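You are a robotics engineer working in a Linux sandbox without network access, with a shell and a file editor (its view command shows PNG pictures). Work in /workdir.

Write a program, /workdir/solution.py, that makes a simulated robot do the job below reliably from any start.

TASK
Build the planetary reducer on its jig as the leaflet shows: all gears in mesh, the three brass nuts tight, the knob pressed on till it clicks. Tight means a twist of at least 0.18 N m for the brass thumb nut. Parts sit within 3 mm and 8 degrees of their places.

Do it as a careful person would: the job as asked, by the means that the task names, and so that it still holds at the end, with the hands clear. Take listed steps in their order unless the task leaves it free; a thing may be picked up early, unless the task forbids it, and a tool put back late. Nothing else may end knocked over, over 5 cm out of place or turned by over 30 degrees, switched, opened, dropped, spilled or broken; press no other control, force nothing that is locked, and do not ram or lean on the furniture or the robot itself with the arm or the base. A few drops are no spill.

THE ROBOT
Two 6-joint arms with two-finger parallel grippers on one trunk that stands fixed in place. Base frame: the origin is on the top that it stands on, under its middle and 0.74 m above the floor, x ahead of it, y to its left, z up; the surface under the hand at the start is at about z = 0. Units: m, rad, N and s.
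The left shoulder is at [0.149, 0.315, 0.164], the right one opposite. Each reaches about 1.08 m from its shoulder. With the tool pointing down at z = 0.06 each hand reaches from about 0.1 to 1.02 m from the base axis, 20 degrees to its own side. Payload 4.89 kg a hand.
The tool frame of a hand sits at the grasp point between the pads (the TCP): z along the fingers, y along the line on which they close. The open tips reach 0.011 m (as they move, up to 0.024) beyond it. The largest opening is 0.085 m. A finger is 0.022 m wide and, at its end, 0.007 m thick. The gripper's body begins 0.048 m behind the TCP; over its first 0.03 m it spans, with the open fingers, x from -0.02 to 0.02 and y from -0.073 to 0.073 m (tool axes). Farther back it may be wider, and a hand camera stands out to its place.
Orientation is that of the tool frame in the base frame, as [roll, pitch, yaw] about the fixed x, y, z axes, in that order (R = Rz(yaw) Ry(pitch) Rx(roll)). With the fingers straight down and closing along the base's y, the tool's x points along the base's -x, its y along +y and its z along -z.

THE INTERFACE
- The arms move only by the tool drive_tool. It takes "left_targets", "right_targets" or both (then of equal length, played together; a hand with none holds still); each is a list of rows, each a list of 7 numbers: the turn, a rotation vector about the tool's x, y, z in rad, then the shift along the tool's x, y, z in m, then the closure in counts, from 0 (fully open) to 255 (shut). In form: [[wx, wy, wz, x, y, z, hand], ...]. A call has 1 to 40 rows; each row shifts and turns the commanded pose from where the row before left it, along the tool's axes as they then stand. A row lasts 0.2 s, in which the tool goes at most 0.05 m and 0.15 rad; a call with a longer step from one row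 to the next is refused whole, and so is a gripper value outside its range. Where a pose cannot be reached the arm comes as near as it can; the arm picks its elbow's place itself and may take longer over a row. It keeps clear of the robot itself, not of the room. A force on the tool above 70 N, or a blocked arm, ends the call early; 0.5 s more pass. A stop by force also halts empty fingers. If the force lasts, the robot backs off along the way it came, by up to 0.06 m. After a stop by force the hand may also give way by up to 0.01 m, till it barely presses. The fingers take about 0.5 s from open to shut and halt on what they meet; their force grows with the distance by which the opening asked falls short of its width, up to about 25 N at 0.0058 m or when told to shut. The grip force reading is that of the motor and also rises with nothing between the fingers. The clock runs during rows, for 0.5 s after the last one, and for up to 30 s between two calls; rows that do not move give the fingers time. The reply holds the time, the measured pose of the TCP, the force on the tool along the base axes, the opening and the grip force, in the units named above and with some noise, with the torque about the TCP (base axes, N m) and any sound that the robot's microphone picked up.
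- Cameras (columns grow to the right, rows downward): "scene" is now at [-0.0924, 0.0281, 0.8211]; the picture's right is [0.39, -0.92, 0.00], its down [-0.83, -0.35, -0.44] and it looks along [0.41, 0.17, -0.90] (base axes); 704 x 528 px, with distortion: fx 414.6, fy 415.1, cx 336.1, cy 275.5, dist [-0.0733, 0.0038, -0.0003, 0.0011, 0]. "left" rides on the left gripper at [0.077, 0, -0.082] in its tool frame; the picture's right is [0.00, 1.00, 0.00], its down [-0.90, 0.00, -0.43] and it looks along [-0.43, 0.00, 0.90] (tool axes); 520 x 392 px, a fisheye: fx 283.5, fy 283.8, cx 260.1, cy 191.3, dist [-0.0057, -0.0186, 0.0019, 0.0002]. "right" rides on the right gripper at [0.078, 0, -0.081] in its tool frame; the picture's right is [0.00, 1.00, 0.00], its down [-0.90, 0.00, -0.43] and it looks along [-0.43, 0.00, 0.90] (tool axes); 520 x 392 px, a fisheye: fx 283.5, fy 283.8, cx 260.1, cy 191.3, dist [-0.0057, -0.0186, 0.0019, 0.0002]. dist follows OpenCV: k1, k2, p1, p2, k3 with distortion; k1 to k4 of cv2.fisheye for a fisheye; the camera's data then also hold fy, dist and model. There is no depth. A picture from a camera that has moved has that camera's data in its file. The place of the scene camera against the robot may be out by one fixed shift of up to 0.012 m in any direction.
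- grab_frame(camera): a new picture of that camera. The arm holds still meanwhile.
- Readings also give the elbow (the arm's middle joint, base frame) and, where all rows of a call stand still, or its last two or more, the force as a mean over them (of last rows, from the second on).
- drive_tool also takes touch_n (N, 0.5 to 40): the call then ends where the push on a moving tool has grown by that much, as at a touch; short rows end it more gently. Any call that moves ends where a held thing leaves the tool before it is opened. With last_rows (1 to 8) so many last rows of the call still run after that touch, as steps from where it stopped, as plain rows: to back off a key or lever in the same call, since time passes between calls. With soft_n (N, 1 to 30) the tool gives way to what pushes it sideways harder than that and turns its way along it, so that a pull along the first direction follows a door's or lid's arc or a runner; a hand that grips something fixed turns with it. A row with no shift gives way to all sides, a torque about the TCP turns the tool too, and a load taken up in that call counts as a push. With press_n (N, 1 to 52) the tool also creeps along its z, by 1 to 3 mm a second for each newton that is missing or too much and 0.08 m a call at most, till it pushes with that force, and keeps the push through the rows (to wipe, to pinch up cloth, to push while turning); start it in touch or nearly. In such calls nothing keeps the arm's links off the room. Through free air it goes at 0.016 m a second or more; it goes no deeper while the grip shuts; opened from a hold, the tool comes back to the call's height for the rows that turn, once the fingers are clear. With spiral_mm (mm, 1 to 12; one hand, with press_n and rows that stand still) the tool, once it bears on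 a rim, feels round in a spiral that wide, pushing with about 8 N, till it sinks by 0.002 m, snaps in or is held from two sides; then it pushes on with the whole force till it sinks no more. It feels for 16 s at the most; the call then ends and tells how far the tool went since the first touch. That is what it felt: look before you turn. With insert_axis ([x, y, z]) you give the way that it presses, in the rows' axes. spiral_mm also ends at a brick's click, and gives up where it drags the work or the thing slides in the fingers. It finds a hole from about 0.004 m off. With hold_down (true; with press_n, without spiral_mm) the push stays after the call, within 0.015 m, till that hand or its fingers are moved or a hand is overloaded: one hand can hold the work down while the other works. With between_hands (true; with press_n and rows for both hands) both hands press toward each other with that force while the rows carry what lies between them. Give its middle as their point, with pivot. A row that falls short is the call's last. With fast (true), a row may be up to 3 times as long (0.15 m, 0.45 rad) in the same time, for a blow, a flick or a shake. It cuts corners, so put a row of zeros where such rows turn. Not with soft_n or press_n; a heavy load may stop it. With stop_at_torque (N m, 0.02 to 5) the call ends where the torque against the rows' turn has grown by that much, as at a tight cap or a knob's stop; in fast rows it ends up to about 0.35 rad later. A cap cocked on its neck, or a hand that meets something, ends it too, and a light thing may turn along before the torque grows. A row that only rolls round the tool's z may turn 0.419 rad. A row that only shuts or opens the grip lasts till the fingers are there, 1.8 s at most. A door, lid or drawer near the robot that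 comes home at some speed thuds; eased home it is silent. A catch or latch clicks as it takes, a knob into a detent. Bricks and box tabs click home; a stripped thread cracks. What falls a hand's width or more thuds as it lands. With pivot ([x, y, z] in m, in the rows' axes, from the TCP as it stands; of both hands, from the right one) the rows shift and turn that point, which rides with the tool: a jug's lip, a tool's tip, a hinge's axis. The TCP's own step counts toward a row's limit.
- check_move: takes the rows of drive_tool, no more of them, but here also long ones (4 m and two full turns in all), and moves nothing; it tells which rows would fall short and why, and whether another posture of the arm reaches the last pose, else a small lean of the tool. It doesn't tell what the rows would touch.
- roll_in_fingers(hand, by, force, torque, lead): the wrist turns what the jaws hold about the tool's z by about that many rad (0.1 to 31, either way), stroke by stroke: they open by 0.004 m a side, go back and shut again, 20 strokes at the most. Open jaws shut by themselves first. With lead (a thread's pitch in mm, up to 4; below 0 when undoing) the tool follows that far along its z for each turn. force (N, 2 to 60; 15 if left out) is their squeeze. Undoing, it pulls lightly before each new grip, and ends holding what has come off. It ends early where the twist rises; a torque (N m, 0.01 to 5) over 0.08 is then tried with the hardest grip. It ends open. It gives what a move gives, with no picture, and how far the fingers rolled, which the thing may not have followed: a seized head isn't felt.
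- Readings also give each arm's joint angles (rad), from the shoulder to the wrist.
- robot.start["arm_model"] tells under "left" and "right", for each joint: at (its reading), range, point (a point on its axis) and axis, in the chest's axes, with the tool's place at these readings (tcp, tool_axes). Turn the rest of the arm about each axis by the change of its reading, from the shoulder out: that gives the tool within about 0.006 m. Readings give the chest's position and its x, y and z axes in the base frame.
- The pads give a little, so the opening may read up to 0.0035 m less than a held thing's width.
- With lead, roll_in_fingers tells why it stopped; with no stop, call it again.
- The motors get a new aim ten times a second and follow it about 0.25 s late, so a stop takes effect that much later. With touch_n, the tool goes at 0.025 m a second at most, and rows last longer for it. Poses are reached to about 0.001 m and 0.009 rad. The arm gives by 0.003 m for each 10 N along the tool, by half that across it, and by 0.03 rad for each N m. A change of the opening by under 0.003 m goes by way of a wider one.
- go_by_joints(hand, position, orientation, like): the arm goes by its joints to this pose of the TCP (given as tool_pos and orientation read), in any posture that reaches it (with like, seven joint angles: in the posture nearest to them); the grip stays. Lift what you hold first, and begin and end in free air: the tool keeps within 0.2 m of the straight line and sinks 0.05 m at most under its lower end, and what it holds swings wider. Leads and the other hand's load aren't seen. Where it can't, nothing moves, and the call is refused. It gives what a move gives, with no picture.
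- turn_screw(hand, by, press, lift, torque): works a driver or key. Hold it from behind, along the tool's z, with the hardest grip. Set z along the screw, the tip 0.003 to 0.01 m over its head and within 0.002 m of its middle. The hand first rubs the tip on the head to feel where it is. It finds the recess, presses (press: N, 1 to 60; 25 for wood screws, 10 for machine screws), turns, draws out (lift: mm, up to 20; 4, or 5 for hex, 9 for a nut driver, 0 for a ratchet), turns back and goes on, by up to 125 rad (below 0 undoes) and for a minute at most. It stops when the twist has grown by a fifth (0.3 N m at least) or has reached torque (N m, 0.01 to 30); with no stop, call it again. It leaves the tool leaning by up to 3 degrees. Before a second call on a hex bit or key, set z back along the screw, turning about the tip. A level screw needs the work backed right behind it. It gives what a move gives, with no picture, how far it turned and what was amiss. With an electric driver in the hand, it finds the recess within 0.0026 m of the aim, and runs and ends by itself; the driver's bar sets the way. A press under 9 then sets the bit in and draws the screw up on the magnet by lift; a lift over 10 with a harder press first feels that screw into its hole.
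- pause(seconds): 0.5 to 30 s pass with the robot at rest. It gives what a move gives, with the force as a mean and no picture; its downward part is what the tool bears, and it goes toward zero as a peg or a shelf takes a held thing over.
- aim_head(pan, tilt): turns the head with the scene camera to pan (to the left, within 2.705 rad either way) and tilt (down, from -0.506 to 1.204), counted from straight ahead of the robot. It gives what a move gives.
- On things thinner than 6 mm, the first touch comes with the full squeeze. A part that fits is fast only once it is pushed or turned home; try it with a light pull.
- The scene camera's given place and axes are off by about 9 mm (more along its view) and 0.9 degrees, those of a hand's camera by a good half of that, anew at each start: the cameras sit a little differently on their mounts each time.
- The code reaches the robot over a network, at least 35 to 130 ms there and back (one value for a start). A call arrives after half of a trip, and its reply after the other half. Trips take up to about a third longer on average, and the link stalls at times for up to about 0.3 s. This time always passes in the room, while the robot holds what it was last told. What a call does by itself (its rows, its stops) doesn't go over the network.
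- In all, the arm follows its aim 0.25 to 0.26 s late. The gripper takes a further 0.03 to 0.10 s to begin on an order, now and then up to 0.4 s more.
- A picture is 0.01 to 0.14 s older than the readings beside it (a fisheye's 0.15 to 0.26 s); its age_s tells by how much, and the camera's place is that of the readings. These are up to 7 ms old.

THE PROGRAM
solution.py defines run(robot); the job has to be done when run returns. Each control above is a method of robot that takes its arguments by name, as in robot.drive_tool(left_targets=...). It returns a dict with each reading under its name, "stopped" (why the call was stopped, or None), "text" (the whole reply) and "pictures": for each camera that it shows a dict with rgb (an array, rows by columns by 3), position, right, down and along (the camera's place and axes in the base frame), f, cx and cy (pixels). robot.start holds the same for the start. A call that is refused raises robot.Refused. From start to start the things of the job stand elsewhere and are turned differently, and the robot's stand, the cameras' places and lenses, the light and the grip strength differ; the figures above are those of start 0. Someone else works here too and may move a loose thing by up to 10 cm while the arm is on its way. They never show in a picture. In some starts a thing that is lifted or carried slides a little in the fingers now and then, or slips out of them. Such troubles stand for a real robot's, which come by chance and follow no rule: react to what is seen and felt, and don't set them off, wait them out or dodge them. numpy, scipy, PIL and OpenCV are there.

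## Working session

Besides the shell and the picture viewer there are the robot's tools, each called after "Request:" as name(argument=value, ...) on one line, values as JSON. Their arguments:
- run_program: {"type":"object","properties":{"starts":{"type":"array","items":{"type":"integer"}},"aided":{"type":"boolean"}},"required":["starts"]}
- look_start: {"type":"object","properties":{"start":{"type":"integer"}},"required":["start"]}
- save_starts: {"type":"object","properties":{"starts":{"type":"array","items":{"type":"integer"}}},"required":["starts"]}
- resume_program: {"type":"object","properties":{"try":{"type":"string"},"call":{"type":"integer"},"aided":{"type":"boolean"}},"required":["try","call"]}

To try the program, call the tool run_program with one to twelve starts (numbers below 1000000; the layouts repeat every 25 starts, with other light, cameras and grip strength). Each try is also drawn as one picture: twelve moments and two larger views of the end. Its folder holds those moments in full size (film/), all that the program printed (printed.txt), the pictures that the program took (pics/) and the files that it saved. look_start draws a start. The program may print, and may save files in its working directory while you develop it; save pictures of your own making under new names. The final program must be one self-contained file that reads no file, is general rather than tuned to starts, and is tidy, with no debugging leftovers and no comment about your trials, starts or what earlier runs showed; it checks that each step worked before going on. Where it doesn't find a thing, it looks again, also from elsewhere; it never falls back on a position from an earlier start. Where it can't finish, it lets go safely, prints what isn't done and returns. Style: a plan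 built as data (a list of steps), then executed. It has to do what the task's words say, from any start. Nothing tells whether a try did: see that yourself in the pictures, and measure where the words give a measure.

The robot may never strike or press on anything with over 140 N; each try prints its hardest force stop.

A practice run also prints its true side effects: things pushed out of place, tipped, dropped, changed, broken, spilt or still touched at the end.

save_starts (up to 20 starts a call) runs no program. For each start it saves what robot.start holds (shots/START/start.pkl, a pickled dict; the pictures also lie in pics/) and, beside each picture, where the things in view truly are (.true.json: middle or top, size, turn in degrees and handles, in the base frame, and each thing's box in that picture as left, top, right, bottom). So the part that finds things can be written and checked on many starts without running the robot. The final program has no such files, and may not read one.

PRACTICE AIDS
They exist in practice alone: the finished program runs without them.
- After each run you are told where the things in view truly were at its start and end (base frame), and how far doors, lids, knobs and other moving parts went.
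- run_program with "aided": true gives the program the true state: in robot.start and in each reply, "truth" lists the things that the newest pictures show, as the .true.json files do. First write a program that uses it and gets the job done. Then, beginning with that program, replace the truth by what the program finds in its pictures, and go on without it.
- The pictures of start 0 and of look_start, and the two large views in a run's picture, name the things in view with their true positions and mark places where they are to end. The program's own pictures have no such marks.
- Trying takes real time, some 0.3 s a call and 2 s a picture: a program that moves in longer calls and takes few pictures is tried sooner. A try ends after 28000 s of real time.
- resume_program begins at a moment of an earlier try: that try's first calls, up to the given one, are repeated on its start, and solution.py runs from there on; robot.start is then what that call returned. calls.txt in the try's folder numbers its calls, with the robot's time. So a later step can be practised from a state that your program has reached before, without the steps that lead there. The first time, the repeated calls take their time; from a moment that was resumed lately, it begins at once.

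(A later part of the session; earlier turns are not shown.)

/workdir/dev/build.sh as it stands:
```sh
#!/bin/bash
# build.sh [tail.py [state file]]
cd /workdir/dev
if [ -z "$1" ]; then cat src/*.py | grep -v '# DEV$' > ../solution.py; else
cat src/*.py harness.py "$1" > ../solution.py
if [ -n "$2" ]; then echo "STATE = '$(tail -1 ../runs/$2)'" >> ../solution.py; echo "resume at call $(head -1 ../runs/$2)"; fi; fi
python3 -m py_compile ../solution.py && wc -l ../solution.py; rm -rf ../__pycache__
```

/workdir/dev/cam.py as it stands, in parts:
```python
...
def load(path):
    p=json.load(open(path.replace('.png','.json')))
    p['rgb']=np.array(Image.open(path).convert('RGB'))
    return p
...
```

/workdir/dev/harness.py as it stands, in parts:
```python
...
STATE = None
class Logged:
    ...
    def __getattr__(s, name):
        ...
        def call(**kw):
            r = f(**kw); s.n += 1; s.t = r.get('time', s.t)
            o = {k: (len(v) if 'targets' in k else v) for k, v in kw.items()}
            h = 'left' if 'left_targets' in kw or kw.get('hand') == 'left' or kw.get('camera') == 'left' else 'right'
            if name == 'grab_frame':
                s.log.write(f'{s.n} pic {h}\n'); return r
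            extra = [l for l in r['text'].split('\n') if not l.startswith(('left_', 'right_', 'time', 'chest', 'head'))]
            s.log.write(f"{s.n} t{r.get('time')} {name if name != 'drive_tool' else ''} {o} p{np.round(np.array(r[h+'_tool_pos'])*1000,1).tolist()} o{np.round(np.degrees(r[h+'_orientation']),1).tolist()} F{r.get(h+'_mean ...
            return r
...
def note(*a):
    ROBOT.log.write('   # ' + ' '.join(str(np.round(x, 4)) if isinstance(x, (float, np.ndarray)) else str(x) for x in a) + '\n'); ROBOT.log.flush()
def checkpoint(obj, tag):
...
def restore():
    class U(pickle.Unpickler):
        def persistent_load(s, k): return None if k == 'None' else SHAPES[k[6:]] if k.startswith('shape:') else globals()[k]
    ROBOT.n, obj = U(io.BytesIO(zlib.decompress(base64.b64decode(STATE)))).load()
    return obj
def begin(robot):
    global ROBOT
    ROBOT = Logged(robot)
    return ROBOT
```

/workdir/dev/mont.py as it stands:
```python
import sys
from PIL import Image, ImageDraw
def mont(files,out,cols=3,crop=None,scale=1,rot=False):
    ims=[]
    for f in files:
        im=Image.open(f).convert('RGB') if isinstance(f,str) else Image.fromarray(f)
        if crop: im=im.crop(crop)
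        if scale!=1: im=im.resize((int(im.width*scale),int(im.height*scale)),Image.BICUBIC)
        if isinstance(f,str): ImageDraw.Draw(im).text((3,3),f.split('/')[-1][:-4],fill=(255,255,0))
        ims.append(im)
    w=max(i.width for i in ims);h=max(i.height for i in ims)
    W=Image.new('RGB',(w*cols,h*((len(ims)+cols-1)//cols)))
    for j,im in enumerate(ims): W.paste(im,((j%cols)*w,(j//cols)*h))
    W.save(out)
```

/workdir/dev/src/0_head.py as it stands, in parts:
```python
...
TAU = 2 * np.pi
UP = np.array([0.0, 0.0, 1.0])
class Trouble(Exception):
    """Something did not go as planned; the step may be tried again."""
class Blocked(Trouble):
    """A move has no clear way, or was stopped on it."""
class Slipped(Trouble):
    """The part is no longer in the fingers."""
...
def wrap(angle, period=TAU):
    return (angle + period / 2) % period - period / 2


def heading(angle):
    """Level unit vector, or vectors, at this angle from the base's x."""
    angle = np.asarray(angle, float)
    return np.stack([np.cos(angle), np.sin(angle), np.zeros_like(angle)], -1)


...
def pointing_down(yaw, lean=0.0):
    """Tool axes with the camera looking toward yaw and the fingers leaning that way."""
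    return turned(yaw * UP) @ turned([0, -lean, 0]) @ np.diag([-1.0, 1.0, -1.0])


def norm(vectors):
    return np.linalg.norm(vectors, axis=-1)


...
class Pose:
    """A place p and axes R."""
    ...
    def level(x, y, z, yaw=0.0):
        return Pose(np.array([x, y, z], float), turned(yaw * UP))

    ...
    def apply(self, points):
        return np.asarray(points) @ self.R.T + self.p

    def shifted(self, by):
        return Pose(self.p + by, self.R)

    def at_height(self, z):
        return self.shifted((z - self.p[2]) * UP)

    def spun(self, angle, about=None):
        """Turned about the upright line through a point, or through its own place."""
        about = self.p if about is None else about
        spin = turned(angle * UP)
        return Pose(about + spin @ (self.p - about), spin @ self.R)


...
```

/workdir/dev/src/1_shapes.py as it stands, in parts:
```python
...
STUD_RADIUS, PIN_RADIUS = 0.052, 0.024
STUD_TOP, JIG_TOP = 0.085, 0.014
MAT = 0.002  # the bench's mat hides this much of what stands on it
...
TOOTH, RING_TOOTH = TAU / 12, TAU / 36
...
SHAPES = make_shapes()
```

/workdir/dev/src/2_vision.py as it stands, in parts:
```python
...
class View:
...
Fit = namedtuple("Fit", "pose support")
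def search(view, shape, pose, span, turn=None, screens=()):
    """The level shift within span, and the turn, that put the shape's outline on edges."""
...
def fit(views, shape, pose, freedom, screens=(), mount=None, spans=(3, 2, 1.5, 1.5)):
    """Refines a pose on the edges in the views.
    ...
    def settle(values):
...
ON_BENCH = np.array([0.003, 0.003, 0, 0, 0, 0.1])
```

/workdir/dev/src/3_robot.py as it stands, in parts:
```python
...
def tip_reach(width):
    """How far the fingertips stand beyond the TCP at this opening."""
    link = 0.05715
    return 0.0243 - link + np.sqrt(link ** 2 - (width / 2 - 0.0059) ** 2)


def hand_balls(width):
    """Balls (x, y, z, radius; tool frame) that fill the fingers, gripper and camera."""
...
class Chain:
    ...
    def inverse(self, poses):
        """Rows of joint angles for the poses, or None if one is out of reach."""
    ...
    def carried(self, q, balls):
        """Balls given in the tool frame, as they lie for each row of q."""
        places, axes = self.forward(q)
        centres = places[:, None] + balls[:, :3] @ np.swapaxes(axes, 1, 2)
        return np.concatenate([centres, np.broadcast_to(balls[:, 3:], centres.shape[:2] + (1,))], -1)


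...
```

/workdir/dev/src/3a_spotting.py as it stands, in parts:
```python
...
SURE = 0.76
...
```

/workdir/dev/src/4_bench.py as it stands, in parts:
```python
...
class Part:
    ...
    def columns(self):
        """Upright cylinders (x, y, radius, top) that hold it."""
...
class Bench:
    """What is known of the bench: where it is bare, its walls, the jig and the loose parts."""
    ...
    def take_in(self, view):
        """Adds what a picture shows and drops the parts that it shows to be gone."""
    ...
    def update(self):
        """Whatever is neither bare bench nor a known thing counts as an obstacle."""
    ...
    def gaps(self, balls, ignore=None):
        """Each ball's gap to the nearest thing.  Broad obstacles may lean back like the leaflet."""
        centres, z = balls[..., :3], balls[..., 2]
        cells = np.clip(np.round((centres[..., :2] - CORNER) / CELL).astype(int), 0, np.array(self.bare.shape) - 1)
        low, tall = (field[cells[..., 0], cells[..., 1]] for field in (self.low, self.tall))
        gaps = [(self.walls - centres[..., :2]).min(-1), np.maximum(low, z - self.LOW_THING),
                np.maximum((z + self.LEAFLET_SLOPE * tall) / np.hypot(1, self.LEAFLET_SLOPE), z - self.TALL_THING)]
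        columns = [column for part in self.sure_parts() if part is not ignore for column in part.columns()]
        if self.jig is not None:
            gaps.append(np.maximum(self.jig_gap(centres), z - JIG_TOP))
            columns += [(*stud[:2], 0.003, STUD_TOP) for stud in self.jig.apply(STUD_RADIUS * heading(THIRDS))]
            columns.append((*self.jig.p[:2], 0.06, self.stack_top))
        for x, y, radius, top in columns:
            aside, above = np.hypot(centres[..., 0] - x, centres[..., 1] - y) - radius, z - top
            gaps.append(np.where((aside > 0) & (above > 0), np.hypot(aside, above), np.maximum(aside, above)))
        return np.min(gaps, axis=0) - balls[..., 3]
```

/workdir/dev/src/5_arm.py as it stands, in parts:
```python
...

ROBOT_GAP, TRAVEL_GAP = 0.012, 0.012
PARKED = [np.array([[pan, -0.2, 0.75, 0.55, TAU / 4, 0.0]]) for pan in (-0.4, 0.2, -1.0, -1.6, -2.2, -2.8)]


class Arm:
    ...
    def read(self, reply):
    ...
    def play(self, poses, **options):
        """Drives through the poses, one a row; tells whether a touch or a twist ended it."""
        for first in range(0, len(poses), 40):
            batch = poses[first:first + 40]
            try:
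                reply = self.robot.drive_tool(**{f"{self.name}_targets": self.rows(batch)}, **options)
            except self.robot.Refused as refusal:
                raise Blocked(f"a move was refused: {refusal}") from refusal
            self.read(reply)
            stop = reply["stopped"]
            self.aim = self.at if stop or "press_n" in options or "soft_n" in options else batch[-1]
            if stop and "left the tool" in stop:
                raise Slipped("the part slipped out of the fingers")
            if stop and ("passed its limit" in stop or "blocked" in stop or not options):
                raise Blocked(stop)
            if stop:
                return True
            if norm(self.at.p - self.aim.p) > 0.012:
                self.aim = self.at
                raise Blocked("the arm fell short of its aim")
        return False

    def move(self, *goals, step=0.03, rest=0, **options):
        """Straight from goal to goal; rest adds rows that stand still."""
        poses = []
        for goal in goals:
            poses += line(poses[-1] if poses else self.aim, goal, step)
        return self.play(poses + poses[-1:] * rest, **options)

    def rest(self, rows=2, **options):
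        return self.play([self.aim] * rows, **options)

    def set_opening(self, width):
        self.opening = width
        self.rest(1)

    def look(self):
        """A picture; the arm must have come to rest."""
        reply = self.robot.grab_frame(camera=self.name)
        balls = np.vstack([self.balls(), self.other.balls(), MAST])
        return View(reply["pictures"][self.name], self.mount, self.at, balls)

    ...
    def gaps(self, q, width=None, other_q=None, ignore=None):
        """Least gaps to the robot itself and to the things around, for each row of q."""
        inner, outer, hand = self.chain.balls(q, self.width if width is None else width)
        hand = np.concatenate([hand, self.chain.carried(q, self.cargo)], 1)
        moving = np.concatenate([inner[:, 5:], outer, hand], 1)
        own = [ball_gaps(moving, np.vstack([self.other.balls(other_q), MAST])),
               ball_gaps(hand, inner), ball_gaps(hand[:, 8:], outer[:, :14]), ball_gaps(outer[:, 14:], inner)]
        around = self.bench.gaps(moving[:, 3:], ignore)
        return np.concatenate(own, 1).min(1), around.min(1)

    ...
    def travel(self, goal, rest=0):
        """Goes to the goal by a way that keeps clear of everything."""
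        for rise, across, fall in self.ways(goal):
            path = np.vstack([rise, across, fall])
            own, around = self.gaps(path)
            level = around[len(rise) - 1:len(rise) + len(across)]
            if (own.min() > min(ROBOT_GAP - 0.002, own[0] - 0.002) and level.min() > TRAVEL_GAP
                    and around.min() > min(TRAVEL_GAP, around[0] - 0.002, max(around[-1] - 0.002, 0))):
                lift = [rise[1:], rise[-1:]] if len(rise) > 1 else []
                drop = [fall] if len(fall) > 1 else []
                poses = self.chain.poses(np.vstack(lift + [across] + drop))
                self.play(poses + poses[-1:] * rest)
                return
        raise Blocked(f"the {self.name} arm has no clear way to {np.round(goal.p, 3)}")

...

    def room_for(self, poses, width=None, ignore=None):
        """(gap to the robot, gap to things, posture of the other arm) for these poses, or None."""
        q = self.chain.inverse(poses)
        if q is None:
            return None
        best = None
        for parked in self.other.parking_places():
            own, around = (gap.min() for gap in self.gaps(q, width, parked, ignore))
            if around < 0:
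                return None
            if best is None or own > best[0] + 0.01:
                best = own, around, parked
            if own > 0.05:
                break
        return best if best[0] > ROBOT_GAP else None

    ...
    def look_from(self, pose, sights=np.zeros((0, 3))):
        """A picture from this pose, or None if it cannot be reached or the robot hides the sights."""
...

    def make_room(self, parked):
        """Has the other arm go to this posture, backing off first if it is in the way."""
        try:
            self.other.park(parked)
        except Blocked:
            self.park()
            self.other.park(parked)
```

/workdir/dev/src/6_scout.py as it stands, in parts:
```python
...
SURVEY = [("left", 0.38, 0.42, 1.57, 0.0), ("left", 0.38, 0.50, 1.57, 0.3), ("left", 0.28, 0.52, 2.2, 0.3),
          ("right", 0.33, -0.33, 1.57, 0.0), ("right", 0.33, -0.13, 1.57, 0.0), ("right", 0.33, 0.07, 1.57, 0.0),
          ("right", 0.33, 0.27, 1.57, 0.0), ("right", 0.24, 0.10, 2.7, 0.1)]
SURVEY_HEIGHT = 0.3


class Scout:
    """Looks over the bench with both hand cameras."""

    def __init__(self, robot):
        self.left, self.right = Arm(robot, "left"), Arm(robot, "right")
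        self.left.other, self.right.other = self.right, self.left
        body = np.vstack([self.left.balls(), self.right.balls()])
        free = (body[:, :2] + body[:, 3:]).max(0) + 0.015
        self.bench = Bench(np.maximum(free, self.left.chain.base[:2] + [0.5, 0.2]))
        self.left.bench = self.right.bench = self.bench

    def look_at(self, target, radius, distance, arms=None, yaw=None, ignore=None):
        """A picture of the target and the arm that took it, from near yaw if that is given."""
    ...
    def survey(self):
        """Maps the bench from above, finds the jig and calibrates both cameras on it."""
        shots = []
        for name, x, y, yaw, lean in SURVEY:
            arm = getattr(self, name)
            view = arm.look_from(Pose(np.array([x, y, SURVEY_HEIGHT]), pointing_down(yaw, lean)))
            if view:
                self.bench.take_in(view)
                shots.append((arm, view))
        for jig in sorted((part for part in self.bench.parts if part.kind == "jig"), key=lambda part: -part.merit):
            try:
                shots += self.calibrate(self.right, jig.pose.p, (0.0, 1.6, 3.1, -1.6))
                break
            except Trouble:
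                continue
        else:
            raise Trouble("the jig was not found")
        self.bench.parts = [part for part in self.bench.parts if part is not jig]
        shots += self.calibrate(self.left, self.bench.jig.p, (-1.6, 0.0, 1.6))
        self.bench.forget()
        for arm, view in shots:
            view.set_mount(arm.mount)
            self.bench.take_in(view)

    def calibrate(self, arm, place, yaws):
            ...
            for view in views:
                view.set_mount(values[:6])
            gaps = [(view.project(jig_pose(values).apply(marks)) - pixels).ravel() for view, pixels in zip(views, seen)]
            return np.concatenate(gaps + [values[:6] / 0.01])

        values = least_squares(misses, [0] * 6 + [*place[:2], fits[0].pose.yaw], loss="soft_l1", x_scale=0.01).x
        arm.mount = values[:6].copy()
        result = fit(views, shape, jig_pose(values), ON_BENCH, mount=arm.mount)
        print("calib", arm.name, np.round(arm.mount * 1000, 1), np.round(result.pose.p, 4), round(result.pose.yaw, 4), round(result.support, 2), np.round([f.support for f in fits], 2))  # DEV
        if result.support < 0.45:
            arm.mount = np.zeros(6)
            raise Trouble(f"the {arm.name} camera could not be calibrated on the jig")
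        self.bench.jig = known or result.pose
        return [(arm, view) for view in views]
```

```bash
cd /workdir/dev
cat > /tmp/n.py <<'EOF'
from lib import *
D=pickle.load(open('/workdir/runs/013_start7/noise.pkl','rb'))
import itertools
for tag,g in itertools.groupby(D,key=lambda d:d[0]):
    g=list(g); E=np.array([np.r_[(d[3]-d[1])*1000,np.degrees(Rotation.from_matrix(d[4]@d[2].T).as_rotvec())] for d in g])
    print(tag,'mean',np.round(E.mean(0),2),'sd',np.round(E.std(0),2)); print('   x',np.round(E[:,0],1),'y',np.round(E[:,1],1),'yaw',np.round(E[:,5],1))
EOF
./py /tmp/n.py; tail -22 ../runs/013_start7/log.txt | cut -c1-330
```

```text
plain mean [-1.11 -0.84 -0.15 -0.09  0.08  0.09] sd [0.45 0.73 0.33 0.02 0.04 0.13]
   x [-2.1 -1.4 -1.1 -0.5 -1.3 -1.1 -1.2 -0.6 -0.6 -1.2] y [-1.4 -2.1 -1.7 -0.8 -0.8 -0.6 -1.2 -0.2  0.4 -0.1] yaw [ 0.1  0.3  0.   0.2  0.  -0.1  0.1  0.2 -0.   0. ]
soft mean [-0.96 -0.03 -0.02 -0.08  0.1   0.04] sd [0.15 0.23 0.3  0.03 0.03 0.11]
   x [-1.  -1.1 -0.8 -1.2 -0.9 -0.9 -1.  -1.1 -0.6 -1. ] y [-0.4 -0.3 -0.1  0.1 -0.   0.  -0.3  0.2  0.   0.4] yaw [-0.2  0.1 -0.  -0.   0.1  0.1 -0.  -0.   0.2  0.1]
touch mean [-0.88  0.17 -0.53 -0.08  0.12  0.12] sd [0.45 0.19 0.25 0.   0.   0.16]
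   x [-1.  -0.8 -0.5 -0.8  0.  -1.  -0.9 -0.5 -1.6 -1.5] y [-0.1 -0.1  0.4  0.1  0.3  0.2  0.4  0.4  0.1  0. ] yaw [ 0.4  0.  -0.   0.2 -0.1  0.3  0.3  0.2 -0.  -0.1]
torque mean [-0.88  0.3  -0.23 -0.09  0.12  0.09] sd [0.3  0.43 0.26 0.   0.   0.14]
   x [-1.  -0.6 -0.7 -0.8 -0.6 -1.4 -0.6 -1.4 -0.9 -0.7] y [ 0.4  0.5  1.   0.5  0.8 -0.1 -0.2  0.4 -0.5  0.3] yaw [ 0.2  0.3 -0.1 -0.2  0.2  0.3  0.1  0.1 -0.1  0.1]
plain mean [-0.45 -0.58 -0.42 -0.08  0.12  0.11] sd [0.41 0.36 0.76 0.02 0.   0.14]
   x [-0.3 -0.4 -0.4 -0.  -0.1 -0.6 -1.5 -0.8 -0.4 -0.1] y [-0.7 -0.3 -0.4 -1.  -0.4 -0.5 -0.1 -0.3 -1.1 -1.1] yaw [ 0.1  0.2  0.2  0.2  0.  -0.2  0.2 -0.   0.1  0.4]
press mean [-0.34 -1.13  0.   -0.09  0.12  0.14] sd [0.17 0.24 0.   0.   0.   0.15]
   x [-0.4 -0.5 -0.4 -0.5  0.  -0.2 -0.3 -0.4] y [-0.7 -1.4 -1.  -1.3 -1.2 -0.9 -1.4 -1.1] yaw [ 0.1  0.1  0.   0.2  0.4 -0.   0.4 -0. ]
91 t190.1  {right: 2 press_n: 1} p[290.0 79.6 191.3] o[179.9 -0.1 -106.4] F[-0.3 -0.2 -0.3] T[-0.01 -0.01 0.03] w0.0 right joints allow a turn about the tools z of: [3.316 -2.618]
92 t191.1  {right: 2 press_n: 1} p[289.3 76.7 191.0] o[179.9 -0.1 -105.4] F[-0.6 -0.5 -0.3] T[-0.01 0.01 -0.01] w0.0 right joints allow a turn about the tools z of: [3.316 -2.618]
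93 t194.4  {right: 14} p[331.3 28.6 47.0] o[180.0 -0.2 -145.3] F[0.21 0.03 -0.2] T[0.0 0.04 0.03] w0.0 right joints allow a turn about the tools z of: [2.793 -3.142]
94 t197.3  {right: 15 touch_n: 3} p[332.5 28.6 37.9] o[180.0 -0.2 -145.3] F[1.3 0.6 0.8] T[0.04 -0.02 0.01] w0.0 right joints allow a turn about the tools z of: [2.793 -3.142] / stopped in row 11 (right hand): the force on the tool changed by as much as was asked; the commanded pose now lies on the rows line as far along as the 
95 t198.6  {right: 4} p[332.5 28.6 37.9] o[180.0 -0.2 -145.3] F[0.04 0.0 0.27] T[0.0 -0.01 -0.01] w0.0 right joints allow a turn about the tools z of: [2.793 -3.142]
96 t200.2  {right: 5 press_n: 5} p[332.5 28.6 37.9] o[180.0 -0.1 -145.3] F[-0.67 -0.99 4.83] T[-0.02 0.04 -0.02] w0.0 right joints allow a turn about the tools z of: [2.793 -3.142]
97 t201.3  {right: 3} p[332.7 29.8 44.2] o[-180.0 -0.1 -145.8] F[0.03 -0.19 -0.35] T[-0.01 0.03 0.0] w0.0 right joints allow a turn about the tools z of: [2.793 -3.142]
98 t203.5  {right: 14 touch_n: 3} p[332.8 30.3 38.0] o[-180.0 -0.1 -145.8] F[0.0 -0.8 1.1] T[0.02 0.0 -0.03] w0.0 right joints allow a turn about the tools z of: [2.793 -3.142] / stopped in row 8 (right hand): the force on the tool changed by as much as was asked; the commanded pose now lies on the rows line as far along as the 
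99 t204.9  {right: 4} p[332.8 30.3 38.0] o[-180.0 -0.1 -145.8] F[0.21 -0.11 -0.02] T[0.01 0.04 -0.02] w0.0 right joints allow a turn about the tools z of: [2.793 -3.142]
100 t206.4  {right: 5 press_n: 5} p[332.8 30.3 38.0] o[-180.0 -0.1 -145.8] F[-0.93 -1.1 5.05] T[-0.01 0.0 -0.02] w0.0 right joints allow a turn about the tools z of: [2.793 -3.142]
101 t207.6  {right: 3} p[332.4 28.6 43.7] o[-180.0 -0.1 -145.8] F[0.12 -0.08 -0.05] T[0.01 0.0 -0.01] w0.0 right joints allow a turn about the tools z of: [2.793 -3.142]
102 t208.9  {right: 4} p[332.4 27.9 148.3] o[180.0 0.1 -145.8] F[-0.4 0.9 -0.1] T[0.02 -0.03 -0.03] w0.0 right joints allow a turn about the tools z of: [2.793 -3.142]
103 t211.9  {right: 12} p[319.0 -81.7 30.8] o[180.0 0.1 -145.8] F[0.13 -0.35 0.09] T[0.01 -0.01 0.01] w0.0 right joints allow a turn about the tools z of: [2.967 -2.967]
104 t214.3  {right: 15 touch_n: 3} p[319.3 -80.2 24.0] o[180.0 0.1 -145.8] F[-0.5 -0.4 1.3] T[-0.02 0.02 0.01] w0.0 right joints allow a turn about the tools z of: [2.967 -2.967] / stopped in row 10 (right hand): the force on the tool changed by as much as was asked; the commanded pose now lies on the rows line as far along as t
105 t215.7  {right: 4} p[320.2 -80.2 23.9] o[180.0 0.1 -145.8] F[0.07 -0.07 0.36] T[-0.01 0.02 0.01] w0.0 right joints allow a turn about the tools z of: [2.967 -2.967]
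106 t217.2  {right: 5 press_n: 5} p[320.2 -80.2 23.9] o[180.0 0.0 -145.8] F[-1.22 -1.05 5.06] T[-0.04 0.05 0.02] w0.0 right joints allow a turn about the tools z of: [2.967 -2.967]
107 t218.4  {right: 3} p[320.3 -80.2 30.2] o[180.0 0.0 -145.3] F[0.04 -0.06 0.16] T[0.02 0.0 0.04] w0.0 right joints allow a turn about the tools z of: [2.967 -2.967]
108 t220.8  {right: 14 touch_n: 3} p[319.3 -79.9 23.9] o[180.0 0.0 -145.3] F[1.2 0.3 1.2] T[0.0 -0.01 -0.01] w0.0 right joints allow a turn about the tools z of: [2.967 -2.967] / stopped in row 9 (right hand): the force on the tool changed by as much as was asked; the commanded pose now lies on the rows line as far along as the 
109 t222.1  {right: 4} p[319.3 -79.9 23.9] o[180.0 0.0 -145.3] F[-0.08 0.06 0.37] T[-0.01 0.02 0.01] w0.0 right joints allow a turn about the tools z of: [2.967 -2.967]
110 t223.7  {right: 5 press_n: 5} p[319.3 -79.9 23.9] o[180.0 0.0 -145.3] F[-1.0 -0.91 4.69] T[-0.01 0.05 0.03] w0.0 right joints allow a turn about the tools z of: [2.967 -2.967]
111 t224.8  {right: 3} p[319.0 -80.9 30.3] o[180.0 0.0 -145.8] F[-0.26 -0.2 -0.19] T[-0.03 -0.02 0.02] w0.0 right joints allow a turn about the tools z of: [2.967 -2.967]
112 t226.2  {right: 4} p[318.9 -80.8 149.7] o[180.0 0.3 -145.8] F[0.3 -0.4 0.1] T[0.0 0.01 0.03] w0.0 right joints allow a turn about the tools z of: [2.967 -2.967]
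```

```bash
cd /workdir/dev; grep -o "stopped in row 11.*" ../runs/013_start7/log.txt | head -1
python3 - <<'EOF'
p='harness.py'; s=open(p).read()
s=s.replace("if not l.startswith(('left_', 'right_', 'time', 'chest', 'head'))]","if not l.startswith(('left_', 'right_', 'time', 'chest', 'head')) and 'joints allow' not in l]\n            extra = [l.split('; the commanded')[0].replace('the force on the tool changed by as much as was asked', 'touch').replace(' (right hand)', '') for l in extra]")
open(p,'w').write(s)

p='src/5_arm.py'; s=open(p).read()
s=s.replace('''ROBOT_GAP, TRAVEL_GAP = 0.012, 0.012
''','''ROBOT_GAP, TRAVEL_GAP = 0.012, 0.012
STEADY = {"soft_n": 20}  # yielding rows keep to their line more closely than plain ones
''')
old=s[s.index('            self.aim = self.at if stop or'):s.index('    def move(self')]
new='''            self.aim, short = batch[-1], norm(self.at.p - batch[-1].p) > 0.012
            if stop or options or short:
                self.take_bearings()
            if stop and "left the tool" in stop:
                raise Slipped("the part slipped out of the fingers")
            if stop and ("passed its limit" in stop or "blocked" in stop or not options):
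                self.aim = self.at
                raise Blocked(stop)
            if stop:
                return True
            if short and not options:
                raise Blocked("the arm fell short of its aim")
        return False

    def take_bearings(self):
        """Counts on from the measured place; the commanded axes stay while they agree with the measured."""
        turn = Rotation.from_matrix(self.aim.R.T @ self.at.R).magnitude()
        self.aim = Pose(self.at.p, self.aim.R if turn < 0.012 else self.at.R)

'''
s=s.replace(old,new)
s=s.replace('''    def set_opening(self''','''    def settle(self, goal, point=np.zeros(3), touch=6):
        """Closes in on the goal by the readings, till this point of the tool is where the goal puts it."""
        self.take_bearings()
        for turn in range(4):
            place = goal.apply(point) - (self.at.R if turn else goal.R) @ point
            if turn and norm((place - self.at.p) * [1, 1, 0.5]) < 0.0003:
                break
            if self.move(Pose(place, goal.R), step=0.004, rest=1, touch_n=touch, **STEADY):
                return False
        return True

    def set_opening(self''')
s=s.replace('''    def look(self):''','''    def rise(self, by):
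        self.take_bearings()
        self.move(self.aim.shifted(by * UP), step=0.008, **STEADY)

    def look(self):''')
s=s.replace('''    def room_for(self, poses, width=None, ignore=None):''','''    def room_for(self, poses, width=None, ignore=None, least=0.0):''')
s=s.replace("            if around < 0:\n","            if around < least:\n")
s=s.replace('''            if (own.min() > min(ROBOT_GAP - 0.002, own[0] - 0.002) and level.min() > TRAVEL_GAP
''','''            lowest = self.chain.carried(across, np.vstack([hand_balls(self.width), self.cargo]))
            if (own.min() > min(ROBOT_GAP - 0.002, own[0] - 0.002) and level.min() > TRAVEL_GAP
                    and (lowest[..., 2] - lowest[..., 3]).min() > Bench.LOW_THING
''')
s=s.replace('''    def make_room(self, parked):''','''    def go(self, goal, then=(), ignore=None):
        """Travels to the goal, with the other arm out of the way of it and of the poses to follow."""
        room = self.room_for([goal, *then], ignore=ignore, least=-1)
        if not room:
            raise Blocked(f"the {self.name} arm has no room at {np.round(goal.p, 3)}")
        self.make_room(room[2])
        self.travel(goal, rest=3)

    def make_room(self, parked):''')
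s=s.rstrip()+'\n'
open(p,'w').write(s)

p='src/4_bench.py'; s=open(p).read()
s=s.replace("            columns.append((*self.jig.p[:2], 0.06, self.stack_top))","            if ignore is not self.jig:\n                columns.append((*self.jig.p[:2], 0.065, self.stack_top))")
s=s.replace('''        """Each ball's gap to the nearest thing.  Broad obstacles may lean back like the leaflet."""''','''        """Each ball's gap to the nearest thing.  Broad obstacles may lean back like the leaflet.

        ignore is a part, or the jig for what is stacked on it.
        """''')
open(p,'w').write(s)

p='src/3_robot.py'; s=open(p).read(); open(p,'w').write(s.rstrip()+'\n')

p='src/6_scout.py'; s=open(p).read().rstrip()+'''

    def examine(self, part, view):
        """Fits the part's outline in a close picture; a part that is not there leaves the list."""
        self.bench.parts.remove(part)
        span = 0.006 if part.known else 0.012
        kinds = [part.kind] if part.known else ALIKE.get(part.kind, [part.kind])
        screens = [(SHAPES["jig"], self.bench.jig)]
        fits = {kind: recognise(view, kind, part.pose, span, screens) for kind in kinds}
        kind = max(fits, key=lambda kind: fits[kind].support)
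        note("examine", part.kind, part.pose.p, {k: round(float(f.support), 2) for k, f in fits.items()}, fits[kind].pose.p, np.degrees(fits[kind].pose.yaw))  # DEV
        found = fits[kind].support > RECOGNISED
        if found:
            part.kind, part.pose, part.merit, part.known = kind, fits[kind].pose, 1.0, True
            self.bench.parts = [other for other in self.bench.parts if norm(other.middle - part.middle) > 0.02] + [part]
        self.bench.take_in(view)
        if found and part not in self.bench.parts:
            self.bench.parts.append(part)
        return found

    def find(self, kind):
        """A loose part of this kind, as just seen from close by."""
        def doubt(part):
            return part.kind != kind, part.merit < SURE, norm(part.pose.p - self.bench.jig.p) - part.merit

        for sweep in range(3):
            looked = []
            while True:
                parts = [part for part in self.bench.parts
                         if kind in ([part.kind] if part.known else ALIKE.get(part.kind, [part.kind]))
                         and sum(norm(part.pose.p - place) < 0.015 for place in looked) < 2]
                if not parts:
                    break
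                part = min(parts, key=doubt)
                again = any(norm(part.pose.p - place) < 0.015 for place in looked)
                looked.append(part.pose.p)
                try:
                    yaw = self.right.aim.yaw + TAU / 4 if again else None
                    _, view = self.look_at(part.middle, SHAPES[kind].radius, 0.17, yaw=yaw, ignore=part)
                except Blocked:
                    continue
                if self.examine(part, view) and part.kind == kind:
                    return part
            self.sweep()
        raise Trouble(f"no {kind} was found")

    def sweep(self):
        """Pictures of the bench from above, each with the arm that took it."""
        shots = []
        for name, x, y, yaw, lean in SURVEY:
            arm = getattr(self, name)
            view = arm.look_from(Pose(np.array([x, y, SURVEY_HEIGHT]), pointing_down(yaw, lean)))
            if view:
                self.bench.take_in(view)
                shots.append((arm, view))
        return shots
'''
old=s[s.index("        shots = []\n        for name, x"):s.index("        for jig in sorted")]
s=s.replace(old,"        shots = self.sweep()\n",1)
s=s.replace('''SURVEY_HEIGHT = 0.3
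''','''SURVEY_HEIGHT = 0.3
ALIKE = {"nut": ["nut", "sun"], "knob": ["knob", "output carrier"]}
RECOGNISED = 0.55


def recognise(view, kind, near, span, screens):
    """The best fit of a kind that stands on the bench within span of a place."""
    shape = SHAPES[kind]
    try:
        return fit([view], shape, search(view, shape, Pose.level(*near.p[:2], 0), span, None, screens), ON_BENCH, screens)
    except Trouble:
        return Fit(near, 0.0)
''')
s=s.replace('print("calib"','note("calib"')
open(p,'w').write(s)
EOF
cat > src/7_handle.py <<'EOF'


# ---------------------------------------------------------------- taking parts up

@dataclass
class Grip:
    """How a kind is held: the fingertips' height on it, its width there and the opening to come with.

    The fingers' middle is radius from the part's axis, at one of the spots round it,
    with the tool turned from there by one of the yaws (both in degrees).
    """
    tip: float
    width: float
    clear: float
    radius: float = 0.0
    spots: tuple = (0,)
    yaws: tuple = tuple(range(0, 120, 15))

    def holds(self):
        """Tool poses in the part's frame."""
        height = (self.tip + tip_reach(self.width)) * UP
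        return [Pose(self.radius * heading(spot) + height, pointing_down(spot + yaw))
                for third in THIRDS for spot in np.radians(self.spots) + third for yaw in np.radians(self.yaws)]


GRIPS = {
    "housing": Grip(0.007, 0.0087, 0.019, 0.0397, (40, 60, 80), (-90, 90)),
    "ring": Grip(0.009, 0.0109, 0.021, 0.0386, (45, 55, 65, 75), (-90, 90)),
    "cover": Grip(0.0008, 0.0188, 0.030, 0.056, (0,), (0, 180)),
    "bearing": Grip(0.0065, 0.032, 0.042),
    "output carrier": Grip(0.0222, 0.0584, 0.068),
    "middle carrier": Grip(0.014, 0.0584, 0.068),
    "planet": Grip(0.007, 0.026, 0.036, yaws=(15, 45, 75, 105)),
    "sun": Grip(0.0145, 0.010, 0.020),
    "nut": Grip(0.007, 0.0256, 0.036),
    "knob": Grip(0.004, 0.0298, 0.040),
}
HOVER = 0.045
IN_FINGERS = np.array([0.001, 0.001, 0.0002, 0.004, 0.004, 0.05])
SLID = np.array([0.004, 0.004, 0.004, 0.08, 0.08, 0.2])


def filled(shape, pose):
    """Balls that fill a shape at this pose."""
    cells = np.unique(np.round(shape.rims[:, :3] / 0.008), axis=0) * 0.008
    return np.column_stack([pose.apply(cells), np.full(len(cells), 0.005)])


class Handler(Scout):
    """Takes parts up and sets them down; held is the pose of the part in the tool's frame."""

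    def __init__(self, robot):
        super().__init__(robot)
        self.kind = self.held = None

    def grasps(self, arm, part):
        """The holds by which the arm can take the part, as (merit, hold), the best first."""
        grip, found = GRIPS[part.kind], []
        for hold in grip.holds():
            grasp = part.pose @ hold
            room = arm.room_for([grasp.shifted(HOVER * UP), grasp], grip.clear, part, -0.002)
            if room:
                turn = abs(wrap(grasp.yaw - arm.aim.yaw))
                found.append((min(room[1], 0.008) + 0.1 * min(room[0], 0.04) - 0.0005 * turn, hold))
        return sorted(found, key=lambda grasp: -grasp[0])

    def best_seat(self, arm, kind, held, seats):
        """Of seats that are alike to the part, the one with most room for the hand, as (merit, seat)."""
        found = [(-1, None)]
        for seat in seats:
            goal = seat @ held.inverse()
            poses = [goal.shifted((STUD_TOP + 0.03 - seat.p[2]) * UP), goal]
            room = arm.room_for(poses, GRIPS[kind].clear, self.bench.jig)
            if room:
                roll = abs(arm.chain.inverse(poses)[0, 5])
                found.append((min(room[1], 0.008) + 0.1 * min(room[0], 0.04) - 0.0005 * roll, seat))
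        return max(found, key=lambda option: option[0])

    def pick(self, arm, part, hold):
        """Takes the part by this hold, after a last look, and lifts it."""
        grip = GRIPS[part.kind]
        grasp = part.pose @ hold
        arm.set_opening(grip.clear)
        arm.go(grasp.shifted(HOVER * UP), [grasp], part)
        if not self.examine(part, arm.look()):
            raise Trouble(f"the {part.kind} has been moved")
        seen = nearest_alike(part.pose, SHAPES[part.kind].period, grasp @ hold.inverse())
        grasp = seen @ hold
        if not arm.room_for([grasp], grip.clear, part, -0.002):
            raise Trouble(f"the fingers have no room round the {part.kind}")
        over = SHAPES[part.kind].height - grip.tip + 0.002
        if arm.settle(grasp.shifted(over * UP)) and arm.settle(grasp, touch=4):
            arm.set_opening(0)
        note("grip", part.kind, arm.width, (arm.at.inverse() @ seen).p * 1000, hold.inverse().p * 1000)  # DEV
        if arm.opening or abs(arm.width - grip.width + 0.0005) > 0.003:
            arm.set_opening(grip.clear)
            arm.rise(HOVER)
            part.known = False
            raise Trouble(f"the fingers missed the {part.kind}")
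        self.kind, self.held = part.kind, arm.at.inverse() @ seen
        self.held.p[1] = hold.inverse().p[1]
        self.bench.parts.remove(part)
        arm.rise(HOVER)
        arm.rest()
        self.measure(arm)

    def measure(self, arm):
        """Looks how the part lies in the fingers."""
        shape, view = SHAPES[self.kind], arm.look()
        expected = arm.at @ self.held
        if arm.width < GRIPS[self.kind].width - 0.005:
            raise Slipped(f"the {self.kind} is no longer in the fingers")
        firm = fit([view], shape, expected, IN_FINGERS)
        slid = fit([view], shape, search(view, shape, expected, 0.006, min(shape.period / 2, 0.2)), SLID)
        for f in (firm, slid): d = arm.at.inverse() @ f.pose; note("in hand", f.support, (d.p - self.held.p) * 1000, np.degrees(Rotation.from_matrix(d.R @ self.held.R.T).as_rotvec()))  # DEV
        self.held = arm.at.inverse() @ (slid if slid.support > firm.support + 0.12 else firm).pose
        arm.cargo = filled(shape, self.held)

    def let_go(self, arm):
        arm.set_opening(GRIPS[self.kind].clear)
        arm.cargo, self.held = arm.cargo[:0], None


def nearest_alike(pose, period, other):
    """The pose turned about its own axis, by whole periods or freely, to be nearest to the other."""
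    turn = (pose.inverse() @ other).yaw
    return pose @ Pose.level(0, 0, 0, period * np.round(turn / period) if period else turn)
EOF
cat > src/8_build.py <<'EOF'


# ---------------------------------------------------------------- building

@dataclass
class Step:
    """One part of the leaflet: where it goes and how.

    on names what places it round the jig's axis; number counts the stud or pin.
    seat is the height of its underside when home, entry that at which it first meets the stack.
    """
    kind: str
    on: str
    seat: float
    entry: float
    number: int = 0
    push: float = 3.0


PLAN = [
    Step("housing", "studs", 0.014, STUD_TOP),
    Step("bearing", "axis", 0.019, 0.0245),
    Step("output carrier", "axis", 0.010, 0.032),
    Step("ring", "studs", 0.031, STUD_TOP),
    *[Step("planet", "pin", 0.0372, 0.050, number) for number in range(3)],
    Step("middle carrier", "planets", 0.0372, 0.0492),
    Step("ring", "studs", 0.050, STUD_TOP),
    *[Step("planet", "pin", 0.0562, 0.069, number) for number in range(3)],
    Step("sun", "planets", 0.0562, 0.0682),
    Step("cover", "studs", 0.069, 0.0895),
    *[Step("nut", "stud", 0.077, STUD_TOP, number) for number in range(3)],
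    Step("knob", "axis", 0.079, 0.0895),
]


class Builder(Handler):
    """Carries out the steps; stack lists the (kind, pose) of what is on the jig."""

    def __init__(self, robot):
        super().__init__(robot)
        self.stack = []

    def carrier_turn(self):
        """How far the topmost carrier's pins are turned from the studs."""
        pose = [pose for kind, pose in self.stack if "carrier" in kind][-1]
        return wrap(pose.yaw - self.bench.jig.yaw, TAU / 3)

    def seats(self, step):
        """All poses in which the part is home."""
        place, yaw = np.zeros(3), 0.0
        if step.on == "stud":
            place = STUD_RADIUS * heading(THIRDS[step.number])
        elif step.on == "pin":
            place = PIN_RADIUS * heading(THIRDS[step.number] + self.carrier_turn())
            yaw = TOOTH / 2 - 2 * self.carrier_turn()
        elif step.on == "planets":
            yaw = wrap(4 * self.carrier_turn(), TOOTH)
        period = SHAPES[step.kind].period or TAU / 12
        return [self.bench.jig @ Pose.level(*place[:2], step.seat, yaw + turn) for turn in np.arange(0, TAU - 0.01, period)]

    def fetch(self, step):
        """Takes a part for this step into the right hand, by a hold that suits its seat."""
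        arm, part, seats = self.right, self.find(step.kind), self.seats(step)
        options = []
        for merit, hold in self.grasps(arm, part):
            if options and merit < max(options, key=lambda option: option[0])[0] + 0.0005:
                break
            fit_merit, seat = self.best_seat(arm, step.kind, hold.inverse(), seats)
            if seat:
                options.append((min(merit, fit_merit), hold))
        if not options:
            raise Trouble(f"no hold on the {step.kind} suits its seat")
        note("hold merit", max(o[0] for o in options))  # DEV
        self.pick(arm, part, max(options, key=lambda option: option[0])[1])

    def present(self, step):
        """Brings the part over its seat and measures it there; returns the seat."""
        arm = self.right
        _, seat = self.best_seat(arm, step.kind, self.held, self.seats(step))
        if not seat:
            raise Trouble(f"the hand has no room at the seat of the {step.kind}")
        over = seat.at_height(max(STUD_TOP, self.bench.stack_top) + 0.025)
        arm.go(over @ self.held.inverse(), [seat @ self.held.inverse()], self.bench.jig)
        self.measure(arm)
        return seat

    def height(self):
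        """Of the held part's underside."""
        return (self.right.at @ self.held).p[2]

    def press(self, force, floor):
        """Lets the part sink under a light push till it stops or is down to the floor."""
        while True:
            before = self.height()
            rows = np.clip((before - floor) / (0.0004 * force), 3, 12)
            self.right.rest(int(rows), press_n=force)
            note("pressed", self.height() * 1000, self.right.force)  # DEV
            if self.height() > before - 0.0004 or self.height() < floor:
                return

    def insert(self, step, seat):
        arm = self.right
        arm.settle(seat.at_height(step.entry + 0.002) @ self.held.inverse(), self.held.p)
        note("aimed", ((arm.at @ self.held).p - seat.p) * 1000, np.degrees((arm.at @ self.held).yaw - seat.yaw))  # DEV
        self.press(step.push, step.seat - 0.003)
        note("in", ((arm.at @ self.held).p - seat.p) * 1000, np.degrees((arm.at @ self.held).yaw - seat.yaw))  # DEV

    def check(self, step, seat):
        """Looks at the part just put in and adds it to the stack."""
        arm, shape = self.right, SHAPES[step.kind]
        arm.rise(0.135 - arm.at.p[2])
        arm.rest()
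        view = arm.look()
        screens = [(SHAPES["jig"], self.bench.jig)] + [(SHAPES[kind], pose) for kind, pose in self.stack[-5:]]
        result = fit([view], shape, seat, np.array([0.001, 0.001, 0.002, 0.02, 0.02, 0.1]), screens)
        note("check", result.support, (result.pose.p - seat.p) * 1000, np.degrees([result.pose.tilt, wrap(result.pose.yaw - seat.yaw)]))  # DEV
        self.stack.append((step.kind, seat.spun(wrap(result.pose.yaw - seat.yaw))))
        self.bench.stack_top = max(self.bench.stack_top, step.seat + shape.height)
EOF
cat > t_run.py <<'EOF'
UNTIL = 4
def run(robot):
    robot=begin(robot)
    if STATE: B,k0=restore(); B.bench.update()
    else: B=Builder(robot); B.survey(); k0=0
    for k,step in enumerate(PLAN[:UNTIL]):
        if k<k0: continue
        checkpoint((B,k),str(k)); note('STEP',k,step.kind)
        B.fetch(step); seat=B.present(step); B.insert(step,seat)
        if B.height()>step.seat+0.007: print('stuck',k); B.right.look(); return
        B.let_go(B.right); B.check(step,seat)
    checkpoint((B,UNTIL),str(UNTIL))
EOF
./build.sh t_run.py
```

```text
stopped in row 11 (right hand): the force on the tool changed by as much as was asked; the commanded pose now lies on the rows line as far along as the tool got
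1455 ../solution.py
```

Request:
run_program(starts=[7])

```text
start 7: the program crashed; ended at 140 s after 50 calls; force stops 0; side effects: pg housing is still touched; picture: runs/014_start7/film.png
truly, at the start (base frame, m): bearing housing middle [0.419, 0.248, 0.009], turned 155.0 degrees; ball bearing middle [0.188, 0.145, 0.007], turned -128.0 degrees; output carrier middle [0.109, 0.036, 0.019], turned 161.0 degrees; middle carrier middle [0.358, -0.304, 0.015], turned -1.0 degrees; sun gear middle [0.435, 0.088, 0.017], turned -108.0 degrees; reducer cover middle [0.422, -0.183, 0.004], turned 135.0 degrees; ring gear middle [0.533, 0.439, 0.01], turned -83.0 degrees; planet gear middle [0.388, 0.007, 0.006], turned -36.0 degrees; planet gear middle [0.313, -0.17, 0.006], turned -161.0 degrees; planet gear middle [0.457, 0.008, 0.006], turned 124.0 degrees; ring gear middle [0.282, 0.417, 0.01], turned -108.0 degrees; planet gear middle [0.255, -0.168, 0.006], turned 66.0 degrees; planet gear middle [0.428, -0.293, 0.006], turned 10.0 degrees; planet gear middle [0.246, -0.271, 0.006], turned -4.0 degrees; input knob middle [0.182, -0.062, 0.009], turned -138.0 degrees; brass thumb nut middle [0.297, 0.177, 0.008], turned -95.0 degrees
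truly, at the end (base frame, m): bearing housing middle [0.42, 0.248, 0.054], turned 156.0 degrees; ball bearing middle [0.188, 0.145, 0.007], turned -128.0 degrees; output carrier middle [0.109, 0.036, 0.019], turned 161.0 degrees; sun gear middle [0.435, 0.088, 0.017], turned -108.0 degrees; reducer cover middle [0.422, -0.183, 0.004], turned 135.0 degrees; ring gear middle [0.533, 0.439, 0.01], turned -83.0 degrees; planet gear middle [0.388, 0.007, 0.006], turned -36.0 degrees; planet gear middle [0.313, -0.17, 0.006], turned -161.0 degrees; planet gear middle [0.457, 0.008, 0.006], turned 124.0 degrees; ring gear middle [0.282, 0.417, 0.01], turned -108.0 degrees; planet gear middle [0.255, -0.168, 0.006], turned 66.0 degrees; input knob middle [0.182, -0.062, 0.009], turned -138.0 degrees; brass thumb nut middle [0.297, 0.177, 0.008], turned -95.0 degrees; brass thumb nut middle [0.18, 0.044, 0.008], turned -95.0 degrees; brass thumb nut middle [0.287, -0.013, 0.008], turned -140.0 degrees; parts block middle [0.283, 0.28, 0.015], turned -90.0 degrees
Traceback (most recent call last):
  File "solution.py", line 1452, in run
    B.fetch(step); seat=B.present(step); B.insert(step,seat)
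                        ~~~~~~~~~^^^^^^
  File "solution.py", line 1364, in present
    raise Trouble(f"the hand has no room at the seat of the {step.kind}")
<run_path>.Trouble: the hand has no room at the seat of the housing
```

```bash
cd /workdir/dev; python3 - <<'EOF'
p='src/5_arm.py'; s=open(p).read()
s=s.replace("        hand = np.concatenate([hand, self.chain.carried(q, self.cargo)], 1)\n","        if ignore is None:\n            hand = np.concatenate([hand, self.chain.carried(q, self.cargo)], 1)\n")
open(p,'w').write(s)
EOF
cat > lg <<'EOF'
#!/bin/bash
# lg [run-prefix] [from-pattern] [maxlines]: compact log
d=$(ls -d /workdir/runs/${1:-0}* | tail -1); sed -n "/${2:-.}/,\$p" $d/log.txt | grep -v ' pic ' | sed 's/  */ /g; s/{right: /{/; s/o\[-\?1[78][0-9.]* /o[/; s/soft_n: 20/S/; s/touch_n: /t/; s/press_n: /P/' | head -${3:-60} | cut -c1-${4:-230}
EOF
chmod +x lg; ./lg 014 STEP; ./build.sh t_run.py 014_start7/state_0.b64
```

```text
 # STEP 0 housing
33 t110.4 {left: 24} p[314.7 381.9 671.2] o[0.1 -157.1] F[-0.21 0.09 0.41] T[0.0 0.01 0.01] w0.085 
34 t118.7 {39} p[444.6 244.5 89.8] o[0.1 157.2] F[-0.37 0.48 -0.23] T[0.0 0.0 -0.01] w0.0852 
 # examine housing [0.4202 0.2542 0. ] {'housing': 0.92} [0.4218 0.2548 0. ] 5.2067
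 # hold merit 0.0111
36 t122.4 {1} p[444.6 244.5 89.6] o[0.1 157.6] F[0.17 0.09 0.01] T[0.01 -0.01 -0.02] w0.019 
37 t125.7 {14} p[386.2 237.8 75.6] o[0.1 115.5] F[0.04 -0.19 0.12] T[-0.01 -0.01 0.01] w0.019 
 # examine housing [0.4218 0.2548 0. ] {'housing': 0.91} [0.422 0.2548 0. ] 5.2153
39 t129.3 {10 t6 S} p[386.5 237.7 43.1] o[0.1 115.5] F[0.3 0.0 -0.4] T[0.01 0.0 0.01] w0.019 
40 t130.3 {2 t6 S} p[385.4 238.1 43.4] o[0.1 115.5] F[-0.5 -0.2 -0.1] T[0.03 -0.01 0.01] w0.019 
41 t131.2 {2 t6 S} p[386.4 238.0 43.2] o[0.1 115.5] F[-0.6 -0.6 0.5] T[0.03 0.02 -0.04] w0.019 
42 t132.2 {2 t6 S} p[386.4 238.0 43.2] o[0.1 115.5] F[-0.6 -0.1 -0.2] T[0.0 -0.02 0.05] w0.019 
43 t133.5 {4 t4 S} p[385.9 237.6 31.7] o[0.1 115.5] F[-0.2 -0.6 1.1] T[0.0 -0.01 -0.04] w0.019 
44 t134.5 {2 t4 S} p[385.8 237.5 30.9] o[0.1 115.5] F[0.7 0.6 0.3] T[0.0 0.0 -0.03] w0.019 
45 t135.4 {2 t4 S} p[385.8 237.6 31.9] o[0.1 115.5] F[-0.1 -0.1 0.1] T[0.0 0.0 0.0] w0.019 
46 t136.4 {2 t4 S} p[387.1 238.6 30.8] o[0.1 115.5] F[0.1 0.2 -0.5] T[0.03 -0.01 -0.02] w0.019 
47 t137.3 {1} p[387.2 238.5 30.9] o[0.1 114.9] F[0.15 -0.12 0.4] T[0.04 -0.03 -0.03] w0.0081 
 # grip housing 0.0081 [ 0.1706 38.3885 30.9609] [ 0. 39.7 31.279]
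48 t139.1 {6 S} p[386.7 238.8 76.3] o[0.1 115.0] F[0.2 0.7 -1.8] T[-0.05 0.05 0.01] w0.0081 
49 t140.0 {2} p[386.8 238.4 76.2] o[0.1 115.0] F[-0.34 0.08 -1.65] T[-0.02 0.06 0.01] w0.0081 
 # in hand 0.85367936 [ 0.45 -0.3575 0.1026] [ 0.0223 -0.1544 -0.3485]
 # in hand 0.8622641 [ 0.3197 -0.2811 0.2513] [ 0.0145 -0.3217 -0.325 ]
resume at call 32
1457 ../solution.py
```

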